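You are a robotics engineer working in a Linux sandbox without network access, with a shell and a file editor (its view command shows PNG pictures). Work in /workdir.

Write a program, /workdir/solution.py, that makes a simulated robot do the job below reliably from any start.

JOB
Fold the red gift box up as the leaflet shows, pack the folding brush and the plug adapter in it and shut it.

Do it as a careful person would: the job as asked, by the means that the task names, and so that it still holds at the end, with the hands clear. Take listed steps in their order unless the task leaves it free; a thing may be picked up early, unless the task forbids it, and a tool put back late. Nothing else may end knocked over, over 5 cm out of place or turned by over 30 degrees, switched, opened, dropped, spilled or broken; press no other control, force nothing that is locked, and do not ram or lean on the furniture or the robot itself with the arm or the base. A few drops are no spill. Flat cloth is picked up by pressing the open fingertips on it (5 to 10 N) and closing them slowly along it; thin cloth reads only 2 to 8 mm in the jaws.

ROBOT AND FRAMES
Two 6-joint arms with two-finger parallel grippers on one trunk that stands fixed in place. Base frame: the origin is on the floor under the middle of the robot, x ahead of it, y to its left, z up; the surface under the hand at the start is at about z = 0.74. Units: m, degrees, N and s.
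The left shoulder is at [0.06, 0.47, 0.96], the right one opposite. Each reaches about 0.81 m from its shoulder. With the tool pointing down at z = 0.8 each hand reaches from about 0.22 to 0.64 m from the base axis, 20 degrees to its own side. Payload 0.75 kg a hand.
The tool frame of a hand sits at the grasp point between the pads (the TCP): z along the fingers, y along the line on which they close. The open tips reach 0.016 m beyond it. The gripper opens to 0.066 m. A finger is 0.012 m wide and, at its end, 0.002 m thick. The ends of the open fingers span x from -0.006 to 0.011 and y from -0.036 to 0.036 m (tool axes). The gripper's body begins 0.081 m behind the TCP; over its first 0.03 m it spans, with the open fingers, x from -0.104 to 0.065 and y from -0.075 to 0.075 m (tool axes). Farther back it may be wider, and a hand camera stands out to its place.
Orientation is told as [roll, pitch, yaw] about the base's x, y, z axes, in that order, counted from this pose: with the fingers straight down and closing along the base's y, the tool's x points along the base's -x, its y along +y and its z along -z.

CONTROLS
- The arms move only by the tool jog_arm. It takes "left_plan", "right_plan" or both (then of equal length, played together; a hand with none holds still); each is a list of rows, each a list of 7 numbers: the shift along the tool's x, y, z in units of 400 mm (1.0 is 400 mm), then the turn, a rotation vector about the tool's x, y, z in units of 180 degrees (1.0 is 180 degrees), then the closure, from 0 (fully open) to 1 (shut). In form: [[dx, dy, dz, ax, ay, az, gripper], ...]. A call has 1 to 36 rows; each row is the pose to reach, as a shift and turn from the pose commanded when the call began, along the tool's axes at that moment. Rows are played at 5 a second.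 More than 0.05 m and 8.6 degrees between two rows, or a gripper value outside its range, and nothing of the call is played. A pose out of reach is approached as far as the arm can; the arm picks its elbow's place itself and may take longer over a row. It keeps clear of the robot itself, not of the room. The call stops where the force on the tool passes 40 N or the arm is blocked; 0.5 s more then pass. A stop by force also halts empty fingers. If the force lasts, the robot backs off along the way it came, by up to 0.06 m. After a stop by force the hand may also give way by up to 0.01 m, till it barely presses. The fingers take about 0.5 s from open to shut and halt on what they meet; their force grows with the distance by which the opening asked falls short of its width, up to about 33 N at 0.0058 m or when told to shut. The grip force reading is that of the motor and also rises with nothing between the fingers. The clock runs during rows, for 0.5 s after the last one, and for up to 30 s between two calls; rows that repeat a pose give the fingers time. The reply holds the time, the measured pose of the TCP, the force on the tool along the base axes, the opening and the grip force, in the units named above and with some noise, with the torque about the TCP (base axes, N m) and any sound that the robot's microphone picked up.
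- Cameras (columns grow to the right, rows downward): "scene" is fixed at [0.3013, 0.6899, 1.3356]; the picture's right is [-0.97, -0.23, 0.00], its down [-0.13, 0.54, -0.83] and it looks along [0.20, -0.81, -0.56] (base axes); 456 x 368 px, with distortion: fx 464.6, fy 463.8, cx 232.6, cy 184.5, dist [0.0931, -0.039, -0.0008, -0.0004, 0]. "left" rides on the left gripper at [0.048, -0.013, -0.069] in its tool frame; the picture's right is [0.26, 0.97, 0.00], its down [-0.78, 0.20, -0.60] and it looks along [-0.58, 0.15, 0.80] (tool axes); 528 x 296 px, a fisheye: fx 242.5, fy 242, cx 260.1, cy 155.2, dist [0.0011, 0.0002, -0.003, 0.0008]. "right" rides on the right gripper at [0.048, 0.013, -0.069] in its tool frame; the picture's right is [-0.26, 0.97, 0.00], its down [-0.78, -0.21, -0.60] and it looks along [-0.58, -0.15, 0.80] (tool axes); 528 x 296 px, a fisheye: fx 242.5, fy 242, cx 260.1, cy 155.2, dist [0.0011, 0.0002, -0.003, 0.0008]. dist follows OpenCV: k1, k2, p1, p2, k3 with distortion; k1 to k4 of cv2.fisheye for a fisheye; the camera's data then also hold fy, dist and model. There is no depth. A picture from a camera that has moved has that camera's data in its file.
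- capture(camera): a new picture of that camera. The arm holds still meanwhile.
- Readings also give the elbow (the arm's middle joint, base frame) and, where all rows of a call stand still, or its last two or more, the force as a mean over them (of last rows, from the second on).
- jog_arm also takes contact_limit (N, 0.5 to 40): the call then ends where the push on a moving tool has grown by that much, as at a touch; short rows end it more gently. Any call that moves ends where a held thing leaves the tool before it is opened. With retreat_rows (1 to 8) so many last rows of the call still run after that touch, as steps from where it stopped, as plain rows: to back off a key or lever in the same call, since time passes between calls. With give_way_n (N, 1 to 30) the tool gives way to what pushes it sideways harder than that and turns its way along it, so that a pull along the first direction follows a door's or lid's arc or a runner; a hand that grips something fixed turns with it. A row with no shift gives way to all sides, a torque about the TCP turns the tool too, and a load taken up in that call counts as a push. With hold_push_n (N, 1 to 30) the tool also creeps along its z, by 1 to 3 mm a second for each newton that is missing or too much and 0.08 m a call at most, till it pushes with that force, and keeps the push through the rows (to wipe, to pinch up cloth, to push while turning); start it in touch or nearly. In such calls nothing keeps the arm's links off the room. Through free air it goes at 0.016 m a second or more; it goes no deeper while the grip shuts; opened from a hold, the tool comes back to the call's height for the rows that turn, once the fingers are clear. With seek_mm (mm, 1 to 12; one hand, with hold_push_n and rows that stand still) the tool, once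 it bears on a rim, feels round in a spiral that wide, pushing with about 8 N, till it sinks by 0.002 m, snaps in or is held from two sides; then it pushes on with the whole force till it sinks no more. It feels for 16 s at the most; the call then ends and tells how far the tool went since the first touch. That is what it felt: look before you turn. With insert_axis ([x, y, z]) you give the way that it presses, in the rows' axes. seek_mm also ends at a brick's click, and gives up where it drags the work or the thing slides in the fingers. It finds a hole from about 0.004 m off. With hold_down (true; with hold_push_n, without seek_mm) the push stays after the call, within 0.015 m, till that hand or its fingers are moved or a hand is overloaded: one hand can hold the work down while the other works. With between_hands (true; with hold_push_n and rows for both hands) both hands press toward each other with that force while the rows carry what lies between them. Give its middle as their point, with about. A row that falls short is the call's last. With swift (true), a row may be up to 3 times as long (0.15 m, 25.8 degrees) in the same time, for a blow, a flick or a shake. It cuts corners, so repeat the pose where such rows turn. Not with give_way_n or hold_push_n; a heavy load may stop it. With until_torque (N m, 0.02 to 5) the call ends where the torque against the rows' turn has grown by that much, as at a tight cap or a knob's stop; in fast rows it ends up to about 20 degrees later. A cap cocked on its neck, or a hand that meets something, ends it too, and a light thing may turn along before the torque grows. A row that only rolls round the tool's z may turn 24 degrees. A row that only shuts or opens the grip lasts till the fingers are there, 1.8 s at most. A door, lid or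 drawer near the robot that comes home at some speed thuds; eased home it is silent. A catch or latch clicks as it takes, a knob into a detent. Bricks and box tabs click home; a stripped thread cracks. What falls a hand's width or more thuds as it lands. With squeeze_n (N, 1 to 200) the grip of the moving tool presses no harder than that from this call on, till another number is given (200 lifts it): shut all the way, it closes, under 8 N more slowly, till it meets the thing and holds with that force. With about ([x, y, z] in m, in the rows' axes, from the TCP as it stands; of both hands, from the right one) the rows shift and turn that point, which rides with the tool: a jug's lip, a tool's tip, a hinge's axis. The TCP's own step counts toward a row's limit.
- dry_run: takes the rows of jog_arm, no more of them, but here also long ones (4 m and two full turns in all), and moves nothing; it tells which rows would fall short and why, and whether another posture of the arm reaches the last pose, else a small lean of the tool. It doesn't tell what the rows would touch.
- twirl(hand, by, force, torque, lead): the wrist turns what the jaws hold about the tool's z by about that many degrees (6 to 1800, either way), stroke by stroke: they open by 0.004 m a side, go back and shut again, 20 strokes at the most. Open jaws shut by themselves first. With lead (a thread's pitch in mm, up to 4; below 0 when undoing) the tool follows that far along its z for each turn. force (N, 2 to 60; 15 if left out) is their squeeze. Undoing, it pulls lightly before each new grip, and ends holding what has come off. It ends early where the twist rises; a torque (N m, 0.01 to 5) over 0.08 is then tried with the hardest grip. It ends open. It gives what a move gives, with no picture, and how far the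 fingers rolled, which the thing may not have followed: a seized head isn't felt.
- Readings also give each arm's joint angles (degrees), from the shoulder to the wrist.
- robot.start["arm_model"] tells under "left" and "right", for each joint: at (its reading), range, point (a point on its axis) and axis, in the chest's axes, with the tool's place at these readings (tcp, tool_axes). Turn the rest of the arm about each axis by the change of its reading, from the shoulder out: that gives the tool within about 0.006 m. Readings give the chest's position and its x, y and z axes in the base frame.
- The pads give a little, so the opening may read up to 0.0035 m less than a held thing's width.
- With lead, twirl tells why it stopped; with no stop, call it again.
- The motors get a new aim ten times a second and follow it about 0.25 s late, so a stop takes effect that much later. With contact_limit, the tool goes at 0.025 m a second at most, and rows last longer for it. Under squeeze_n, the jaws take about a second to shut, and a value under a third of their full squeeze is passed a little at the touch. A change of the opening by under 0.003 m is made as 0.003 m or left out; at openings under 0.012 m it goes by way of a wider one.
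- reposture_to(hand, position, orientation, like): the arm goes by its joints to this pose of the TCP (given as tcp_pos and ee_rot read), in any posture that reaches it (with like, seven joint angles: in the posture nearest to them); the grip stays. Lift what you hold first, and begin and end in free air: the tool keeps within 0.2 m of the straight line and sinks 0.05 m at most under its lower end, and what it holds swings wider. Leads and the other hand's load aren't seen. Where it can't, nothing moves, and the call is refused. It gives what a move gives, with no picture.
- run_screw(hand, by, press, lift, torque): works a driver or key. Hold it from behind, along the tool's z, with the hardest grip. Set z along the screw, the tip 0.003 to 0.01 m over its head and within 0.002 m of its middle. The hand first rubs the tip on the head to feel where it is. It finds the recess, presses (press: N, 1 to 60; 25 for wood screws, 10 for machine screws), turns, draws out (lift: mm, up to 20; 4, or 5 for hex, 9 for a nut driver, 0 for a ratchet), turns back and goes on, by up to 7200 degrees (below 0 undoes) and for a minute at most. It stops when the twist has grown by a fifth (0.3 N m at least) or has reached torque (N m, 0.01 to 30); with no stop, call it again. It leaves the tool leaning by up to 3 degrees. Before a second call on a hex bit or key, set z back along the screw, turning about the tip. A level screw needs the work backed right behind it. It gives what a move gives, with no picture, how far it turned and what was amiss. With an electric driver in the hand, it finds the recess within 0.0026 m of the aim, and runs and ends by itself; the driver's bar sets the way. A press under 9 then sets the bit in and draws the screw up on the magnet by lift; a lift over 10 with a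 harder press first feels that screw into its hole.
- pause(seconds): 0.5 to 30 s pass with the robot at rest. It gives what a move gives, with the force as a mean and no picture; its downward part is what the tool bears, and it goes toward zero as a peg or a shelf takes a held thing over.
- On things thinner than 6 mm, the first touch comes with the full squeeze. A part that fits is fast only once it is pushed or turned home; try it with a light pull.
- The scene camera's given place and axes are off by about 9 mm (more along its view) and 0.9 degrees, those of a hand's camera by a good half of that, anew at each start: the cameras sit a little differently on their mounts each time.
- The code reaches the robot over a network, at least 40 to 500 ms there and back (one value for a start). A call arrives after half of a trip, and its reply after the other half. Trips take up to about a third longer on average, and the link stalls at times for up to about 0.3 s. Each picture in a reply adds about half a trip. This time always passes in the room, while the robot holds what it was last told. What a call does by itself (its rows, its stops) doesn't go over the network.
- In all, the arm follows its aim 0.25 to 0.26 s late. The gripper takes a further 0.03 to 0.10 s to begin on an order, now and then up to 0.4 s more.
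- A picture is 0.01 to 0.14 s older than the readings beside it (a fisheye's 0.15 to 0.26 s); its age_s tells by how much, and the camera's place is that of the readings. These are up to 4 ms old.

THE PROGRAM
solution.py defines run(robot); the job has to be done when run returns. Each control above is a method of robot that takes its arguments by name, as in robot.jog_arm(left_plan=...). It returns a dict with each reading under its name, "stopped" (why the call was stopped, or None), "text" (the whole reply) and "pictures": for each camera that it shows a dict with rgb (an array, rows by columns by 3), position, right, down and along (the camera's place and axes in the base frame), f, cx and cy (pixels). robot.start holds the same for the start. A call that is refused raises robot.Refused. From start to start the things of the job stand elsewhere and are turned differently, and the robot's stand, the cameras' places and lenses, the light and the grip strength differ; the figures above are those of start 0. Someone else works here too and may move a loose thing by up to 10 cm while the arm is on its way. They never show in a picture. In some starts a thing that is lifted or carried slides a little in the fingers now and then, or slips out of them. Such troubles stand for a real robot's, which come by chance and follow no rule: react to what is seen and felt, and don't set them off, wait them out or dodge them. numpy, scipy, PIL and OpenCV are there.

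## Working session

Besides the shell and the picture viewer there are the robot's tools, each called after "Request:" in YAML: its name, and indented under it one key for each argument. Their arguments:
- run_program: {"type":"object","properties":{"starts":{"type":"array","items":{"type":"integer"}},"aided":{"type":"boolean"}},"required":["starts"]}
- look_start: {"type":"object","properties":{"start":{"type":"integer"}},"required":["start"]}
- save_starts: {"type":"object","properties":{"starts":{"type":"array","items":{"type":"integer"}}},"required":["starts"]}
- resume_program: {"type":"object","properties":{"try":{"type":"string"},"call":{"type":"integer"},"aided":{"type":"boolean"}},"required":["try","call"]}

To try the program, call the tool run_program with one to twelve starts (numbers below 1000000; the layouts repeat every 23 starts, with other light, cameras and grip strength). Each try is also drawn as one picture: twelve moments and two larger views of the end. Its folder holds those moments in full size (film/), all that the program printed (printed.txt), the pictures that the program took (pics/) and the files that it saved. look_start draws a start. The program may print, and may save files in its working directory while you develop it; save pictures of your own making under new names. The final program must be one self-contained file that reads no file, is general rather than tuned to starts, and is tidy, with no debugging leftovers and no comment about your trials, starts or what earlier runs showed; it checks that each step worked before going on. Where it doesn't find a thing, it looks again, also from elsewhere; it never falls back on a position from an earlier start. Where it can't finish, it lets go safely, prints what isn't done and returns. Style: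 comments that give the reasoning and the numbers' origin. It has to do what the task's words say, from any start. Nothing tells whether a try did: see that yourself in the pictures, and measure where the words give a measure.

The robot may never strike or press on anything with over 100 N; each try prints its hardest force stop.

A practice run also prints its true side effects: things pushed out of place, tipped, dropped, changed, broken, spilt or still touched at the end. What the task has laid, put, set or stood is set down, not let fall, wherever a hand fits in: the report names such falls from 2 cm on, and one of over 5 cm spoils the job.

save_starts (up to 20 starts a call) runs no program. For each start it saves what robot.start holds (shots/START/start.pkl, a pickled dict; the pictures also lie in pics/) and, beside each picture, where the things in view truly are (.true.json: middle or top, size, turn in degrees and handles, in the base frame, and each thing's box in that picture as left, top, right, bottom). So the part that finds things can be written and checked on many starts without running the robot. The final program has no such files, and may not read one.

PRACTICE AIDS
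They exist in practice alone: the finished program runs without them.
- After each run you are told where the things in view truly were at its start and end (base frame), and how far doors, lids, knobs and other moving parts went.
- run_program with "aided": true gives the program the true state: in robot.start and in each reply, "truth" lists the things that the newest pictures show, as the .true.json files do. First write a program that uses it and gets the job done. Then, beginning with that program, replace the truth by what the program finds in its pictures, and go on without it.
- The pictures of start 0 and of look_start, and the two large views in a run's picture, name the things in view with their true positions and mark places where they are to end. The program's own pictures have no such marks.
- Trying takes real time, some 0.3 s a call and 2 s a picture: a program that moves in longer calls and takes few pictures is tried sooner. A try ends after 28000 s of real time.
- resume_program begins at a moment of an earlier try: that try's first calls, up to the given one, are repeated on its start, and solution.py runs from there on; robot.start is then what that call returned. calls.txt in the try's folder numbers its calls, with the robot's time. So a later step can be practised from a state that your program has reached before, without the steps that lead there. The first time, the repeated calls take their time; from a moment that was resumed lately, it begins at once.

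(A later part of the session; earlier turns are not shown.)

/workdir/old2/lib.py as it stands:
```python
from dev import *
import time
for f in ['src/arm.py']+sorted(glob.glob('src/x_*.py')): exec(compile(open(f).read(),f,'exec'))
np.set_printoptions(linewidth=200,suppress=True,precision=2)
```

```bash
cd /workdir; cat > lg.sh <<'EOF'
# lg.sh RUN [from] [to] : compact log
awk -v a=${2:-0} -v b=${3:-99999} '{n=$1+0; if(n>0) c=n; if(c>=a&&c<=b) print}' runs/$1/dev.txt | grep -v '^  File\|^    [a-z~^]\|^Trace\|^      *[~^]' | sed 's/^\([0-9]*\)  */\1 /; s/\.[0-9]\([, ]\)/\1/g; s/ tips//' | cut -c1-170
EOF
sh lg.sh 085_start0 105; sh lg.sh 085_start2 105
```

```text
106 station R 
109 glance r 0.000 0 -0 -0 
110 r off -3,-1,-1 83,-0,2 149,0,0 F -4,-5,5 gap 66 (300 -108 -16.7) 
111 r off -3,-2,-1 83,-0,2 149,0,0 F 0,-0,24 gap 66 (300 -108 -16.7) 
112 r off -3,-2,-1 83,-0,2 148,-0,0 F 8,4,13 gap 65 (299 -107 -17.1) 
112 grip r off -3,-2,-1 83,-0,2 148,-0,0 F 8,4,13 gap 65 (299 -107 -17.1) 
112 anchor -5 -0  err -3 -1 0 
113 r off -6,-1,-1 84,-0,3 144,0,23 F 7,3,16 gap 63 (293 -105 -17.8) RS=24
114 r off -6,-0,-2 84,-0,3 126,-0,46 F 2,-6,25 gap 59 (293 -105 -17.6) RS=54
115 r off -3,-0,1 84,0,5 129,1,54 F 0,5,-4 gap 66 (294 -108 -17.0) RS=27 UP5,2
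116 r off -0,1,0 85,2,9 150,3,21 F -3,-5,1 gap 66 (296 -109 -17.0) RS=27
117 r off -0,-0,-0 85,1,67 151,1,68 F -1,-1,-4 gap 66 (296 -109 -17.1) RS=27
120 glance r 0.000 2 2 -0  err 1 3 0 
121 r off 2,0,1 87,4,3 153,4,2 F -4,-6,2 gap 66 (296 -109 -17.0) RS=27
122 r off 2,1,-1 87,5,2 153,5,0 F -0,-1,21 gap 66 (296 -109 -17.0) RS=27
123 r off -6,0,-1 87,4,2 140,4,0 F 7,5,12 gap 52 (291 -108 -17.0) RS=27
124 r off -6,0,-1 87,4,2 139,4,0 F 8,5,12 gap 52 (291 -108 -17.0) RS=27
124 grip r off -6,0,-1 87,4,2 139,4,0 F 8,5,12 gap 52 (291 -108 -17.0) RS=27
124 anchor -2 1  err 4 3 0 
125 r off -6,-1,-1 93,4,3 135,4,17 F 6,4,15 gap 45 (284 -105 -17.8) RS=51
126 r off -6,1,-2 91,6,4 121,5,35 F 2,-5,26 gap 43 (284 -105 -17.7) RS=80
127 r off 1,-3,-0 91,6,4 135,7,53 F 0,4,-4 gap 66 (288 -111 -17.7) RS=44 UP2,1
128 r off 2,-0,-0 93,7,8 158,8,20 F -3,-6,2 gap 66 (287 -109 -17.4) RS=44
129 r off -0,-0,0 91,7,68 157,8,68 F -1,-1,-3 gap 66 (287 -109 -17.5) RS=44
133 glance r 0.001 -0 0 -0  err 8 5 0 RS+9
134 r off -1,-0,-0 91,7,2 145,7,2 F 0,-1,3 gap 54 (287 -109 -17.4) RS=44
135 r off -1,-0,-0 92,6,2 145,6,2 F 1,1,17 gap 53 (287 -109 -17.4) RS=44
136 r off -1,-0,-1 91,7,2 130,7,2 F 3,4,7 gap 38 (287 -110 -17.5) RS=44
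137 r off -1,-0,-0 91,7,2 119,7,2 F 4,5,8 gap 27 (287 -109 -17.6) RS=57
138 r off -1,-0,-0 92,7,2 110,7,2 F 3,6,9 gap 18 (287 -109 -17.6) RS=68
139 r off -1,-1,-0 91,6,2 98,6,2 F 2,4,8 gap 6 (288 -110 -17.6) RS=80
140 r off -3,-0,-0 91,7,2 93,7,2 F 3,6,-1 gap 2 (289 -110 -17.5) 
140 grip r off -3,-0,-0 91,7,2 93,7,2 F 3,6,-1 gap 2 (289 -110 -17.5) 
140 anchor -2 0  err 3 6 0 RS-34
142 r off -4,1,-1 90,7,5 92,7,7 F -1,-3,6 gap 2 (286 -108 -17.7) RS=126
143 r off 1,0,-0 91,7,5 93,7,5 F -3,-6,1 gap 2 (288 -111 -17.1) 
144 r off 1,0,-0 86,7,4 136,7,4 F -3,-6,2 gap 50 (288 -111 -17.0) RS=73
145 r off 1,-0,-1 86,6,67 136,6,67 F -0,-1,-3 gap 50 (288 -111 -17.0) RS=73
151 look 0.038 0.038 0.038 0.038 (288 -109 -16.9) RS=72 | err 1 2 0 
 find fold 0.82 [600  68.9]
Starting the step over: the folding brush lies where no hand can move it.
158 look 0.039 0.039 0.039 0.039 (288 -109 -17.0) RS=72 | err 1 1 -0 
 find fold 0.85 [601  68.6]
Starting the step over: the folding brush lies where no hand can move it.
171 look 0.040 0.040 0.040 0.040 0.002 0.002 (288 -109 -16.9) RS=72 | err 0 1 0 
 find fold 0.79 [600  68.9]
Starting the step over: the folding brush lies where no hand can move it.
186 look 0.042 0.042 0.042 0.042 0.002 0.002 (289 -110 -16.9) RS=73 | err 1 1 0 
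 find fold 0.83 [600  68.9]
Starting the step over: the folding brush lies where no hand can move it.
201 look 0.043 0.043 0.043 0.043 0.002 0.002 (288 -109 -16.9) RS=72 | err 1 1 0 
devlib.Trouble: it did not work with: left side
105 station R 
108 glance r 0.000 -0 -0 0 
109 r off -1,0,1 79,-1,3 146,-2,1 F 1,0,5 gap 66 (346 -166 -3.7) 
110 r off -1,0,0 80,-2,3 145,-2,1 F 1,0,23 gap 65 (346 -166 -3.7) 
111 r off -2,-0,0 80,-1,3 141,-2,1 F 9,3,14 gap 61 (344 -167 -3.6) 
112 r off -2,-0,0 79,-1,3 141,-2,1 F 8,3,13 gap 61 (344 -167 -3.6) 
112 grip r off -2,-0,0 79,-1,3 141,-2,1 F 8,3,13 gap 61 (344 -167 -3.6) 
112 anchor -2 -0  err -7 -1 -0 
113 r off -7,-1,0 79,-1,3 136,-1,23 F 8,3,15 gap 59 (337 -167 -4.4) RS=23
114 r off -19,1,-21 79,-1,4 79,-1,4 F 0,-1,8 gap 0 (345 -167 -2.9) RS=8
115 r off -2,-1,1 77,-2,6 122,-3,55 F -1,-1,-2 gap 66 (344 -167 -3.1) RS=8
116 r off 1,1,1 80,-1,9 146,-2,21 F -4,-4,1 gap 66 (344 -167 -3.1) RS=8
117 r off 1,0,1 81,-2,69 147,-3,69 F 0,-0,-3 gap 66 (344 -167 -3.1) RS=8
120 glance r 0.000 1 -0 0  err -6 -1 -0 
121 r off 2,-0,1 83,-1,4 149,-2,2 F -6,-4,1 gap 66 (344 -167 -3.1) RS=8
122 r off 2,-0,0 83,-1,3 149,-2,1 F 1,2,22 gap 65 (344 -167 -3.1) RS=8
123 r off -6,-2,-0 83,-1,3 140,-1,1 F 8,3,14 gap 57 (338 -168 -3.0) RS=8
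124 r off -6,-2,-0 83,-1,3 140,-1,1 F 8,3,14 gap 57 (338 -168 -3.1) RS=8
124 grip r off -6,-2,-0 83,-1,3 140,-1,1 F 8,3,14 gap 57 (338 -168 -3.1) RS=8
124 anchor -4 -1  err -3 -1 -0 
125 r off -6,-1,0 83,-1,4 136,-1,22 F 7,3,16 gap 55 (332 -168 -3.9) RS=30
126 r off -5,-0,-0 84,0,3 121,-0,43 F -2,-7,29 gap 53 (332 -168 -3.8) RS=56
127 r off 2,3,4 84,-0,8 128,-0,57 F -2,-2,-1 gap 65 (339 -165 -4.2) RS=29 UP3,1
128 r off 1,-0,1 85,-1,9 150,-0,21 F -5,-3,1 gap 65 (336 -168 -3.7) RS=29
129 r off 0,-0,1 85,-1,68 151,-0,69 F 1,-0,-3 gap 65 (336 -168 -3.8) RS=29
132 glance r 0.000 -4 1 -0  err -6 -0 -0 
133 r off 1,-0,0 78,-1,3 141,-1,1 F 1,-1,5 gap 62 (336 -168 -3.7) RS=29
134 r off 1,-0,0 78,-1,3 140,-1,1 F 6,2,27 gap 62 (336 -168 -3.7) RS=28
135 r off -7,-1,-0 78,-1,3 121,-1,1 F 6,2,15 gap 43 (334 -168 -3.6) RS=43
136 r off -11,-0,-0 78,-1,3 112,-1,1 F 1,-2,19 gap 34 (334 -168 -3.7) RS=54
137 r off -11,-0,-0 78,-1,3 112,-1,1 F 0,-2,19 gap 34 (334 -168 -3.7) RS=54
137 grip r off -11,-0,-0 78,-1,3 112,-1,1 F 0,-2,19 gap 34 (334 -168 -3.7) RS=54
Starting the step over: the edge was missed.
138 r off -5,1,1 79,-1,4 129,-1,2 F 0,0,-0 gap 50 (331 -166 -3.4) RS=32
139 r off -1,2,1 86,0,44 136,-0,42 F -1,0,-3 gap 50 (329 -166 -3.6) RS=30
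146 look 0.001 0.001 (324 -167 -3.9) RS=30 | err -5 -1 -0 
146 station R 
149 glance r 0.000 -0 1 0 
150 r off 1,1,1 79,0,4 144,0,2 F 0,-1,2 gap 65 (329 -166 -3.7) RS=30
151 r off 1,1,0 79,1,2 144,1,1 F 6,4,23 gap 65 (329 -166 -3.7) RS=30
152 r off -10,-1,-0 79,0,3 124,0,1 F 6,2,15 gap 45 (324 -167 -3.7) RS=40
153 r off -13,-0,-0 79,0,3 118,1,1 F 2,-1,18 gap 38 (324 -167 -3.7) RS=47
154 r off -13,-0,-0 79,0,3 118,1,1 F 1,-1,18 gap 38 (324 -167 -3.7) RS=47
154 grip r off -13,-0,-0 79,0,3 118,1,1 F 1,-1,18 gap 38 (324 -167 -3.7) RS=47
Starting the step over: the edge was missed.
155 r off -6,1,2 83,1,5 138,1,3 F -2,-1,-0 gap 54 (319 -166 -3.6) RS=29
156 r off -1,2,1 89,2,43 143,2,42 F -0,1,-3 gap 54 (319 -166 -3.6) RS=29
161 look 0.001 0.001 (314 -167 -3.9) RS=29 | err -5 -1 -0 
161 station R 
164 glance r 0.000 -0 0 0 
165 r off -0,-0,1 78,-2,3 144,-2,1 F 0,-1,5 gap 65 (319 -166 -3.6) RS=29
166 r off -0,-0,0 78,-2,3 144,-2,1 F 1,0,25 gap 65 (319 -166 -3.6) RS=29
167 r off -8,-0,-0 78,-1,3 123,-2,1 F 6,1,15 gap 45 (318 -166 -3.7) RS=41
168 r off -14,0,-0 78,-1,3 111,-1,1 F 2,-1,18 gap 32 (318 -166 -3.7) RS=55
169 r off -14,0,-0 78,-1,3 111,-1,1 F 0,-2,19 gap 32 (318 -166 -3.7) RS=55
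169 grip r off -14,0,-0 78,-1,3 111,-1,1 F 0,-2,19 gap 32 (318 -166 -3.7) RS=55
Starting the step over: the edge was missed.
170 r off -5,2,2 84,-1,5 133,-1,4 F -1,-0,-0 gap 48 (313 -165 -3.6) RS=30
171 r off -1,4,-0 88,0,42 137,0,41 F 1,1,-3 gap 48 (313 -165 -3.6) RS=30
176 look 0.002 0.002 (308 -166 -3.9) RS=30 | err -5 -1 -0 
176 station R 
179 glance r 0.000 -0 -0 0 
180 r off 0,-0,1 78,-3,3 144,-3,1 F -0,1,2 gap 65 (313 -165 -3.6) RS=30
181 r off 1,-0,0 78,-2,3 144,-3,1 F 5,5,22 gap 65 (313 -165 -3.6) RS=30
182 r off -11,-1,-0 78,-2,3 121,-3,1 F 6,3,15 gap 43 (310 -166 -3.6) RS=43
183 r off -14,-1,-0 78,-2,3 113,-2,1 F 1,-0,17 gap 34 (310 -166 -3.5) RS=53
184 r off -14,-1,-0 78,-3,3 113,-2,1 F 2,-0,17 gap 34 (310 -166 -3.5) RS=53
184 grip r off -14,-1,-0 78,-3,3 113,-2,1 F 2,-0,17 gap 34 (310 -166 -3.5) RS=53
Starting the step over: the edge was missed.
185 r off -6,-0,2 83,-2,5 134,-2,3 F -2,-1,-1 gap 50 (305 -165 -3.4) RS=30
186 r off -1,1,1 89,-1,43 140,-1,42 F -0,0,-3 gap 50 (305 -165 -3.4) RS=30
191 look 0.010 0.010 (299 -166 -3.9) RS=31 | err -6 -0 -0 
devlib.Trouble: it did not work with: right side, left side
```

```bash
cd /workdir; sh lg.sh 085_start1 105 | grep -v ' off ' | head -150; sh lg.sh 085_start1 515 582 | head -60
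```

```text
109 station R 
112 glance r 0.000 0 0 -0 
116 anchor -3 1  err -1 1 -0 
124 glance r 0.000 -3 0 0  err -0 2 -0 
Starting the step over: the edge was missed.
140 look 0.001 0.001 (345 -71 -27.4) RS=42 | err -1 -0 -0 
140 station R 
144 glance r 0.000 -0 0 -0 
151 anchor 0 -2  err -0 -3 -0 RS-46
160 look 0.001 0.001 (344 -71 -27.8) RS=72 | err -0 -0 -0 
163 glance r 0.000 -0 1 -0 
169 shifted (383 -48 -29.7) RS=71 | err 1 -1 -0 
171 station R Spot(name='left_side', spin=1, along=0)
175 glance r 0.007 -2 -0 -0 
179 anchor 1 -0  err -0 -2 -0 
187 glance r 0.007 0 -1 0  err -2 -2 -0 
Starting the step over: the edge was missed.
202 look 0.001 0.001 (390 -52 -29.5) RS=71 LS=43 | err -0 -0 -0 
204 station R Spot(name='left_side', spin=1, along=0)
208 glance r 0.007 -0 0 0 
215 anchor -0 -0  err 0 -1 -0 LS-42
226 look 0.001 0.001 (389 -53 -29.4) RS=70 LS=72 | err -0 -0 -0 
MARK s1 226 pics 50 wall 150 cpu 17 sim 378
== 1 set the sides upright
226 station R ('right_side', -1)
229 glance l 0.000 0 0 0 
245 look 0.002 0.002 (386 -51 -30.2) RFE=-16 RBE=-17 LS=72 | err -0 -0 -0 
247 station R ('left_side', 1)
250 glance l 0.000 2 -1 0 
265 look 0.002 0.002 (405 -58 -25.0) RFE=-15 RBE=-17 LFE=-11 LBE=-11 | err -0 -1 -0 
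MARK s2 265 pics 56 wall 181 cpu 19 sim 452
== 2 fold the ears in
267 station L ('left_back_ear', -1)
270 glance r 0.001 1 0 -0 
288 look 0.001 0.001 (406 -58 -25.2) RFE=-15 RBE=-17 LFE=-10 | err 0 -1 -0 
288 station R ('right_front_ear', 1)
291 glance l 0.000 0 0 -0 
309 look 0.000 0.000 (405 -57 -25.1) RBE=-17 LFE=-11 | err 0 -1 -0 
309 station R ('left_front_ear', -1)
312 glance l 0.000 0 0 0 
330 look 0.001 0.001 (405 -56 -25.3) RBE=-17 | err -0 -1 -0 
333 glance r 0.000 -0 1 0 
338 shifted (310 11 -20.0) RBE=-17 | err 1 -1 -0 
340 station L ('right_back_ear', -1)
343 glance r 0.000 1 1 -0 
361 look 0.001 0.001 (310 12 -20.3)  | err -0 -0 -0 
MARK s3 361 pics 69 wall 282 cpu 25 sim 669
== 3 crease the front wall
364 glance r 0.003 -3 3 0 
369 shifted (340 10 -10.2)  | err 1 -0 0 LS+4
369 station R ('right_front_ear', 1)
375 glance r 0.012 -0 0 0 
388 look 0.000 0.000 (335 10 -9.4) front=21 | err -0 -1 -0 RBE+4
MARK s4 388 pics 73 wall 304 cpu 26 sim 725
== 4 raise it and roll the inner wall over
388 station R -1
392 glance l 0.003 1 0 0 
 416 NOTE stopped in row 2 (right hand): the held thing left the tool; the commanded pose is now the measured one
431 look 0.000 0.000 (336 12 -9.2)  | err -0 -0 -0 RBE+5
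MARK s5 431 pics 76 wall 339 cpu 28 sim 802
== 5 press its tabs home
433 station L (1, np.int64(0))
436 glance l 0.000 0 -0 -0 
 443 NOTE heard: click, click
452 look 0.000 0.000 (336 8 -9.0)  | err -0 -1 -0 RBE+5
MARK s6 452 pics 79 wall 352 cpu 28 sim 841
== 6 raise the lid's wings
452 station L 
455 glance l 0.000 -0 -0 -0 
459 anchor -2 3  err -2 3 -0 RBE+5
467 glance l 0.000 -3 -1 -0  err -1 -1 -0 RBE+5
471 anchor -3 0  err -1 -1 -0 RBE+5
480 glance l 0.003 -8 6 -0  err -1 -2 0 RBE+5
487 anchor -1 0  err -1 -1 -0 RW-60 RBE+5
496 look 0.000 0.000 (316 22 -10.1) RW=75 | err -0 -0 -0 RBE+5
499 glance r 0.000 0 0 -0 
505 shifted (323 -9 -19.5) RW=75 | err 0 -2 -0 RBE+5
505 station L 
508 glance l 0.000 3 1 0 
512 anchor 1 -0  err 4 -1 0 RBE+5
520 glance l 0.001 -0 -0 -0  err 6 -1 1 RBE+5
Starting the step over: the edge was missed.
535 look 0.000 0.000 (324 -8 -20.6) RW=74 LW=31 | err -0 -1 -0 RBE+5
535 station L 
538 glance l 0.000 1 -0 0 
Starting the step over: the edge was missed.
551 look 0.000 0.000 (328 -10 -21.6) RW=74 LW=35 | err -0 -0 -0 RBE+5 LW+4
551 station L 
554 glance l 0.000 1 -1 0 
Starting the step over: the edge was missed.
566 look 0.000 0.000 (332 -10 -21.8) RW=74 LW=35 | err -0 -1 -0 RBE+4 LW+5
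566 station L 
569 glance l 0.000 0 -0 0 
Starting the step over: the edge was missed.
582 look 0.000 0.000 (337 -13 -22.9) RW=74 LW=32 | err 0 -1 -0 RBE+4
devlib.Trouble: it did not work with: left wing
515 l off -0,1,1 -120,201,55 -75,202,5 F 7,-2,-4 gap 66 (322 -6 -19.4) RW~74 LW=30
516 l off 0,-0,1 -143,199,21 -78,201,9 F 5,-2,-3 gap 66 (322 -8 -20.2) RW~74 LW=30
517 l off -0,1,0 -144,200,68 -78,202,68 F 5,-2,-2 gap 66 (322 -8 -20.2) RW~74 LW=30
520 glance l 0.001 -0 -0 -0  err 6 -1 1 RBE+5
521 l off -0,-0,0 -139,199,1 -76,200,3 F 1,-1,1 gap 63 (322 -8 -20.2) RW~74 LW=30
522 l off 0,-0,-1 -139,200,0 -76,201,2 F 1,-1,19 gap 63 (322 -8 -20.2) RW~74 LW=30
523 l off 5,0,-1 -120,200,0 -75,201,2 F -6,1,17 gap 44 (322 -7 -20.0) RW~74 LW=41
524 l off 7,0,-1 -115,200,0 -76,201,2 F -2,-0,13 gap 39 (322 -7 -20.1) RW~74 LW=48
525 l off 8,0,-1 -113,200,0 -76,201,2 F -1,-1,12 gap 36 (322 -7 -20.1) RW~74 LW=51
526 l off 8,0,-1 -113,200,0 -76,201,2 F -0,-1,12 gap 36 (322 -7 -20.1) RW~74 LW=51
526 grip l off 8,0,-1 -113,200,0 -76,201,2 F -0,-1,12 gap 36 (322 -7 -20.1) RW~74 LW=51
Starting the step over: the edge was missed.
527 l off 4,1,-0 -128,200,1 -76,201,2 F 1,0,1 gap 52 (324 -7 -20.4) RW~74 LW=30
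528 l off 2,2,1 -132,200,42 -79,201,43 F 0,1,-4 gap 52 (324 -7 -20.5) RW~74 LW=30
535 look 0.000 0.000 (324 -8 -20.6) RW=74 LW=31 | err -0 -1 -0 RBE+5
535 station L 
538 glance l 0.000 1 -0 0 
539 l off -1,1,-0 -139,201,1 -78,201,2 F -1,1,2 gap 60 (324 -7 -20.6) RW=74 LW=30
540 l off -1,1,-1 -138,201,0 -78,201,2 F -0,0,22 gap 60 (324 -7 -20.6) RW=74 LW=30
541 l off 5,1,-1 -119,202,0 -77,202,2 F -8,2,20 gap 41 (325 -8 -20.6) RW=74 LW=43
542 l off 8,1,-1 -113,201,0 -78,201,2 F -3,1,16 gap 35 (325 -8 -20.6) RW=74 LW=51
543 l off 9,1,-1 -111,202,0 -78,202,2 F -1,-0,14 gap 32 (325 -8 -20.6) RW=74 LW=54
544 l off 9,1,-1 -110,202,0 -78,201,2 F -1,-0,14 gap 32 (325 -8 -20.6) RW=74 LW=54
544 grip l off 9,1,-1 -110,202,0 -78,201,2 F -1,-0,14 gap 32 (325 -8 -20.6) RW=74 LW=54
Starting the step over: the edge was missed.
545 l off 5,2,-0 -126,201,1 -78,202,2 F 1,0,1 gap 48 (327 -8 -20.8) RW=73 LW=30
546 l off 4,2,1 -132,201,42 -83,202,43 F 1,-0,-2 gap 48 (329 -9 -21.3) RW=73 LW=30
551 look 0.000 0.000 (328 -10 -21.6) RW=74 LW=35 | err -0 -0 -0 RBE+5 LW+4
551 station L 
554 glance l 0.000 1 -1 0 
555 l off -1,1,-0 -137,201,1 -78,201,2 F 0,1,2 gap 59 (329 -9 -21.3) RW=73 LW=30
556 l off 1,0,-1 -135,201,0 -76,201,2 F 2,1,20 gap 58 (329 -9 -21.3) RW=73 LW=30
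557 l off 5,0,-1 -117,201,0 -77,200,2 F -7,1,21 gap 40 (329 -9 -21.4) RW=73 LW=44
558 l off 7,1,-1 -113,201,0 -77,201,2 F -2,-1,16 gap 36 (329 -9 -21.4) RW=73 LW=49
559 l off 7,1,-1 -113,201,0 -76,200,2 F -2,-0,16 gap 36 (329 -9 -21.4) RW=73 LW=49
559 grip l off 7,1,-1 -113,201,0 -76,200,2 F -2,-0,16 gap 36 (329 -9 -21.4) RW=73 LW=49
Starting the step over: the edge was missed.
560 l off 3,1,-1 -130,200,0 -77,200,2 F -1,0,3 gap 53 (332 -10 -21.6) RW=73 LW=30
561 l off 1,2,0 -132,201,41 -79,202,43 F -1,1,-4 gap 52 (332 -10 -21.6) RW=73 LW=30
566 look 0.000 0.000 (332 -10 -21.8) RW=74 LW=35 | err -0 -1 -0 RBE+4 LW+5
566 station L 
569 glance l 0.000 0 -0 0 
570 l off -1,1,-0 -137,201,1 -78,201,2 F -0,0,2 gap 58 (332 -10 -21.6) RW=73 LW=30
571 l off -0,1,-1 -136,201,0 -78,201,2 F 1,1,22 gap 58 (332 -10 -21.7) RW=73 LW=30
572 l off 6,1,-1 -117,201,0 -78,201,2 F -8,2,20 gap 39 (332 -11 -22.0) RW=73 LW=45
573 l off 9,1,-1 -112,201,0 -78,201,2 F -2,-0,14 gap 33 (332 -11 -22.0) RW=73 LW=52
574 l off 10,1,-1 -109,202,0 -78,202,2 F -1,-1,13 gap 31 (332 -11 -21.9) RW=73 LW=56
575 l off 10,1,-1 -109,202,0 -78,202,2 F -1,-0,13 gap 31 (332 -11 -21.9) RW=73 LW=56
575 grip l off 10,1,-1 -109,202,0 -78,202,2 F -1,-0,13 gap 31 (332 -11 -21.9) RW=73 LW=56
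Starting the step over: the edge was missed.
576 l off 6,1,-1 -125,201,1 -78,201,2 F 0,0,2 gap 47 (335 -12 -22.3) RW=73 LW=32
577 l off 5,2,1 -131,200,42 -84,201,43 F 2,0,-4 gap 47 (337 -12 -22.8) RW=73 LW=30
582 look 0.000 0.000 (337 -13 -22.9) RW=74 LW=32 | err 0 -1 -0 RBE+4
devlib.Trouble: it did not work with: left wing
```

```bash
cd /workdir; cat src/pack.py; cat fake.py | head -80
```

```text
# ----------------------------------------------------------------- packing

# The items lie side by side, clear of where the wings and the flap come down. The fingers
# widen upward: at the back they pass between the ears, and at the front they have to lean
# off the wall, so the adapter is set down on one edge.
SLOTS = {BRUSH.name: [move(0, 38, CARD)],
         ADAPTER.name: [move(x, -17, CARD + 2) @ turn(0, -8) for x in (-30, 30)]}
INSIDE = mm(-81, -47), mm(81, 66)


def grasp(lean, roll, spin, skew=0):
    """The hand across an item, in its frame, with the lowest fingertip corner 4 mm over the table."""
    up = 4 + 6 * np.abs(np.sin(np.radians(lean))) + 28 * np.abs(np.sin(np.radians(roll)))
    return (turn(2, skew) @ move(-5 * np.tan(np.radians(lean)), 0, up) @ turn(1, lean) @ turn(0, roll)
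            @ turn(2, spin) @ DOWN @ FINGERTIP)


def grasp_table(*ranges):
    """Grasps from the most upright and square on."""
    lean, roll, spin, skew = np.array(list(product(*ranges))).T
    G = grasp(lean, roll, spin, skew)[np.argsort(np.abs(lean) + 2 * np.abs(roll) + 2 * np.abs(skew), kind="stable")]
    return G[apply(G, np.vstack(BLOCK_POINTS))[..., 2].min(1) > 0.008]


# The first fit between the box's walls; the others reach farther and do for sliding an item nearer.
NEAT_GRASPS = grasp_table(range(-30, 31, 5), (-6, 0, 6), (0, 180), (0,))
FAR_GRASPS = grasp_table(range(-50, 51, 5), (-12, -6, 0, 6, 12), (0, 180), range(-30, 31, 10))


def down_onto(T):
    return np.stack([move(0, 0, 45) @ T, T], -3)


def reachable(arm, T, grasps, things, spare=ENOUGH):
    """Those of the grasps that the arm can make on an item at T."""
    joints = arm.ik(down_onto(T @ grasps))
    for k in np.flatnonzero(arm.slack(joints) > spare):
        if arm.clearance(joints[k], 66, things).min() > 3:
            yield grasps[k]


def surroundings(bench, item):
    others = [item_points(other, bench.items[other.name]) for other in ITEMS
              if other is not item and other.name in bench.items]
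    return np.vstack([bench.standing] + others)


def near(T, distance):
    return np.linalg.norm(CELLS - T[:3, 3], axis=-1) < distance


def locate(bench, item):
    """Find an item: from close by where it last was, then all over the table. Note whether it is packed."""
    last, found, views = bench.items.get(item.name), False, []
    if last is not None:
        for arm in sorted(bench.arms, key=lambda arm: np.linalg.norm(last[:3, 3] - arm.shoulder)):
            bench.aim_camera(arm, last[:3, 3], distance=250, slope=22)
            views.append(bench.view(arm))
            if found := bench.note_item(item, views, near(last, 0.15)):
                break
    if not (found or any(bench.note_item(item, bench.sweep(x)) for x in (580, 430, 290, 650))):
        raise Trouble(f"the {item.name} was not found")
    T = inv(bench.box.pose) @ bench.items[item.name]
    points = item_points(item, T)[:, :2]
    if np.all(np.abs(T[:2, 3]) < mm(88, 62)):
        bench.items[item.name] = move(0, 0, CARD) @ bench.items[item.name]
        if np.all((points > INSIDE[0]) & (points < INSIDE[1])):
            bench.packed[item.name] = T
            del bench.items[item.name]


def take(bench, arm, item, G):
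    """Grip an item, after a last look from just above it."""
    T = bench.items[item.name]
    bench.clear_for(arm, down_onto(T @ G), 66)
    bench.reach(arm, down_onto(T @ G)[0], 66)
    arm.busy = True
    seen, score = find_item(item, [bench.view(arm)], near(T, 0.13))
    if score > 0.38:
        seen[2, 3] = T[2, 3]
        seen = min(seen, seen @ turn(2, 180), key=lambda S: apart(S, T)[1])
        if apart(seen, T)[0] > 0.014 or apart(seen, T)[1] > 15:
            raise Trouble(f"the {item.name} is not where it was")
        T = seen
    bench.go(arm, *down_onto(T @ G), hold=1)
    if not -5 < bench.grip(arm, arm.goal, 25) - item.size[1] < 22:
        raise Trouble(f"the {item.name} was missed")
    arm.load = inv(G) @ move(0, 0, item.size[2] / 2), np.array([item.reach, item.size[1] / 2, item.size[2] / 2])
    return bench.items.pop(item.name)


def carry(bench, arm, item, G, origin, goal, move_there, gap):
    """Bring the held item to `goal` and let go; if the way fails with it still in the hand, put it back."""
    try:
        move_there()
    except Trouble:
        goal = arm.now @ inv(G)
        goal[2, 3] = TABLE
        if arm.gap > item.size[1] - 6:
            goal = origin
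            bench.reach(arm, down_onto(goal @ G)[0])
            bench.go(arm, goal @ G, hold=1)
        raise
    finally:
        bench.items[item.name], arm.load = goal, None
    bench.release(arm, gap)


def slide(bench, item, wanted):
    """Slide an item over the table to the nearest place that is wanted."""
    T = bench.items[item.name]
    things = np.vstack([surroundings(bench, item), apply(bench.box.pose, bench.box.points())])
    distance = distance_map(things[things[:, 2] < TABLE + 0.07])

    def margin(T):
        points = item_points(item, T)
        return min(distance[cells_of(points)].min(), 1000 * (points[..., 1].min() - bench.edge) - 20)

    holds = [(arm, G) for arm in bench.arms for G in islice(reachable(arm, T, FAR_GRASPS, things, 3), 12)]
    moves = sorted(product(range(30, 200, 20), range(0, 360, 20), range(-80, 81, 20)), key=lambda m: m[0] + abs(m[2]))
    for far, heading, turned in moves * bool(holds):
        goal = pose(p=turn(2, heading)[:3, 0] * far / 1000) @ T @ turn(2, turned)
        path = polyline([T, goal], 0.012, 4)
        if margin(goal) < 20 or margin(path) < min(margin(T), 10) - 2 or not wanted(goal):
            continue
        for arm, G in holds:
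            q = arm.ik(np.array([*path, move(0, 0, 45) @ goal]) @ G)
            if arm.slack(q) > 3 and arm.clearance(q, 66, things).min() > 3:
                bench.clear_for(arm, path @ G, 66)
                take(bench, arm, item, G)
                carry(bench, arm, item, G, T, goal,
                      lambda: bench.go(arm, *move(0, 0, 3) @ path[1:] @ G, goal @ G, hold=1), 66)
                return bench.leave(arm, down_onto(goal @ G)[0])
    raise Trouble(f"the {item.name} lies where no hand can move it")


def make_room(bench, card):
    """Slide the items out of the way of these points."""
    distance = distance_map(card)
    for item in ITEMS:
        def room(T):
            return distance[cells_of(item_points(item, T))].min()

        if item.name in bench.items and room(bench.items[item.name]) < 20:
            locate(bench, item)
            slide(bench, item, lambda T: room(T) > 30)


def fetch(bench, item):
    """Slide an item that lies too far or too awkwardly to where it can be taken neatly."""
    things = np.vstack([surroundings(bench, item), apply(bench.box.pose, bench.box.points())])
    slide(bench, item, lambda T: any(True for arm in bench.arms for _ in reachable(arm, T, NEAT_GRASPS[:22], things, 14)))


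def packing_ways(bench, item):
    """Ways to lower the item into one of its slots, with grasps that an arm can make where it lies."""
    T, gap, card, ways = bench.items[item.name], item.size[1] + 6, raised(bench.box), []
    packed = np.vstack([item_points(other, bench.packed[other.name]) for other in ITEMS
                        if other.name in bench.packed] + [card])
    for arm in bench.arms:
        offers = []
        for G in islice(reachable(arm, T, NEAT_GRASPS, surroundings(bench, item)), 14):
            def suits(by, frame, arm=arm, q=arm.ik(down_onto(T @ G))):
                return by is arm and arm.clearance(q, 66, apply(frame, card)).min() > 3

            for slot, flip in product(SLOTS[item.name], (0, 180)):
                # The way down is nearer to the box's middle than the slot is.
                poses = move(0, -200 * slot[1, 3] * np.array([1, 1, 0]), [80, 30, 0]) @ slot @ turn(2, flip) @ G
                if hand_distance(poses, gap, card).min() > 3 and hand_distance(poses, gap, packed).min() > -3:
                    offers.append(Way((G, poses), poses, gap, suits=suits))
        ways += offers[:20]
    return ways


def pack_item(bench, names):
    item = next(item for item in ITEMS if item.name in names)
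    for _ in range(3):
        locate(bench, item)
        if item.name in bench.packed:
            return
        if ways := packing_ways(bench, item):
            break
        fetch(bench, item)
    else:
        raise Trouble(f"the {item.name} could not be brought within reach")
    arm, (G, poses), _ = bench.station(ways)
    poses, origin = bench.box.pose @ poses, take(bench, arm, item, G)

    def move_there():
        bench.go(arm, move(0, 0, 20) @ arm.goal)
        bench.reach(arm, poses[0])
        if arm.gap < item.size[1] - 6:
            raise Trouble(f"the {item.name} slipped out")
        bench.go(arm, *poses[1:], hold=1)

    carry(bench, arm, item, G, origin, poses[-1] @ inv(G), move_there, item.size[1] + 6)
    bench.leave(arm, move(0, 0, 80) @ arm.goal)
    locate(bench, item)
# kinematic stand-in: perfect tracking, no physics, no pictures
from lib import *
import traceback
class Rb:
    def __init__(s,st): s.start=st
class FakeBench(Worker):
    def __init__(s,n):
        super().__init__(Rb(start(n))); s.n=n; s.box=box_true(truth(n)); s.items={it.name:true_item(n,it) for it in ITEMS}; s.out=[]; s.rows=0; s.shifts=0
        s.edge=EDGE[n]/1000; x0=.452 if n in(1,3,4,5,6,14,15,17,19,20,22) else .404; y0=s.edge+.51
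        H=np.zeros(CELLS.shape[:2]); x,y=CELLS[...,0]-x0,CELLS[...,1]-y0
        H[(x>.048)&(x<.2)&(y>.016)&(y<.11)]=.055; H[(x>.072)&(y>.14)]=.12; s.standing=standing_points(H); s.reply={'text':'click','stopped':None,'time_s':1}; s.low=(99,99)
    def together(s,tracks,hold=0,**o):
        for arm,J,gap,push in tracks:
            if np.isnan(J).any(): raise Trouble('NaN')
            if gap is not None: arm.gap=float(np.ravel(gap)[-1]); arm.closure=closure_for(arm.gap)
            s.low=(min(s.low[0],arm.slack(np.array(J))),min(s.low[1],arm.off_stand(np.array(J),arm.gap).min()))
            arm.q=arm.aim=J[-1]
        s.rows+=len(J)+hold
    def sync(s,arm,q): pass
    def view(s,arm=None): return None
    def look(s): s.overview(); s.loose=[]
    def glance(s,arm,*a): pass
    def anchor(s,*a): pass
    def expect(s,**k):
        f=sys._getframe(1)
        if f.f_code.co_name=='stroke' and 'top' in f.f_locals: k={n:s.box[n]+25 for n in k}
        super().expect(**k)
    def note_item(s,*a): return True
    def grip(s,arm,T,sq,push=0):
        f=sys._getframe(1); n=f.f_code.co_name; s.go(arm,T)
        arm.gap=f.f_locals['span']+f.f_locals['inset'] if n=='stroke' else dict(press_home=8.6,take=39,crease_lid=9).get(n,2.2); arm.closure=1
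        if n=='press_home': s.clicks+=2
        return arm.gap
    def shift_box(s,goal,sc):
        super().shift_box(goal,sc); s.shifts+=1; s.out.append('(%.0f,%.0f,%.0f)'%(s.box['x'],s.box['y'],s.box['yaw']))
    def station(s,*a):
        r=super().station(*a); s.out.append(r[0].hand[0].upper()); return r
    def park(s,arm): s.out.append('p'); super().park(arm)
def find_item(*a): return None,0
_f=slide
def slide(b,it,*a): b.out.append('~'+it.name[0]); _f(b,it,*a); b.out.append('%.0f,%.0f~'%tuple(b.items[it.name][:2,3]*1000))
import lib; lib.find_item=find_item; lib.slide=slide
EDGE=[-352,-252,-352,-300,-252,-304,-252,-300,-352,-304,-400,-304,-304,-352,-304,-252,-352,-252,-404,-352,-252,-300,-252]
if __name__=='__main__':
  for n in map(int,sys.argv[1:]):
    b=FakeBench(n); t=time.time(); b.overview()
    for name,step,names,done in stages(b):
        b.out.append('|'+step.__name__[:1]+step.__name__.split('_')[1][:2])
        try:
            while todo:=[k for k in names if not done(k)]: step(b,todo); b.look()
        except Trouble as e: b.out.append('FAIL %s @%s'%(e,'/'.join(f.name for f in traceback.extract_tb(e.__traceback__)[1:]))); break
        if b.low[0]<1 or b.low[1]<0: b.out.append('LOW%.0f/%.0f'%b.low)
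        b.low=(99,99)
    print(n,'%ds'%(time.time()-t),'shifts',b.shifts,'rows',b.rows,''.join(b.out),flush=True)
```

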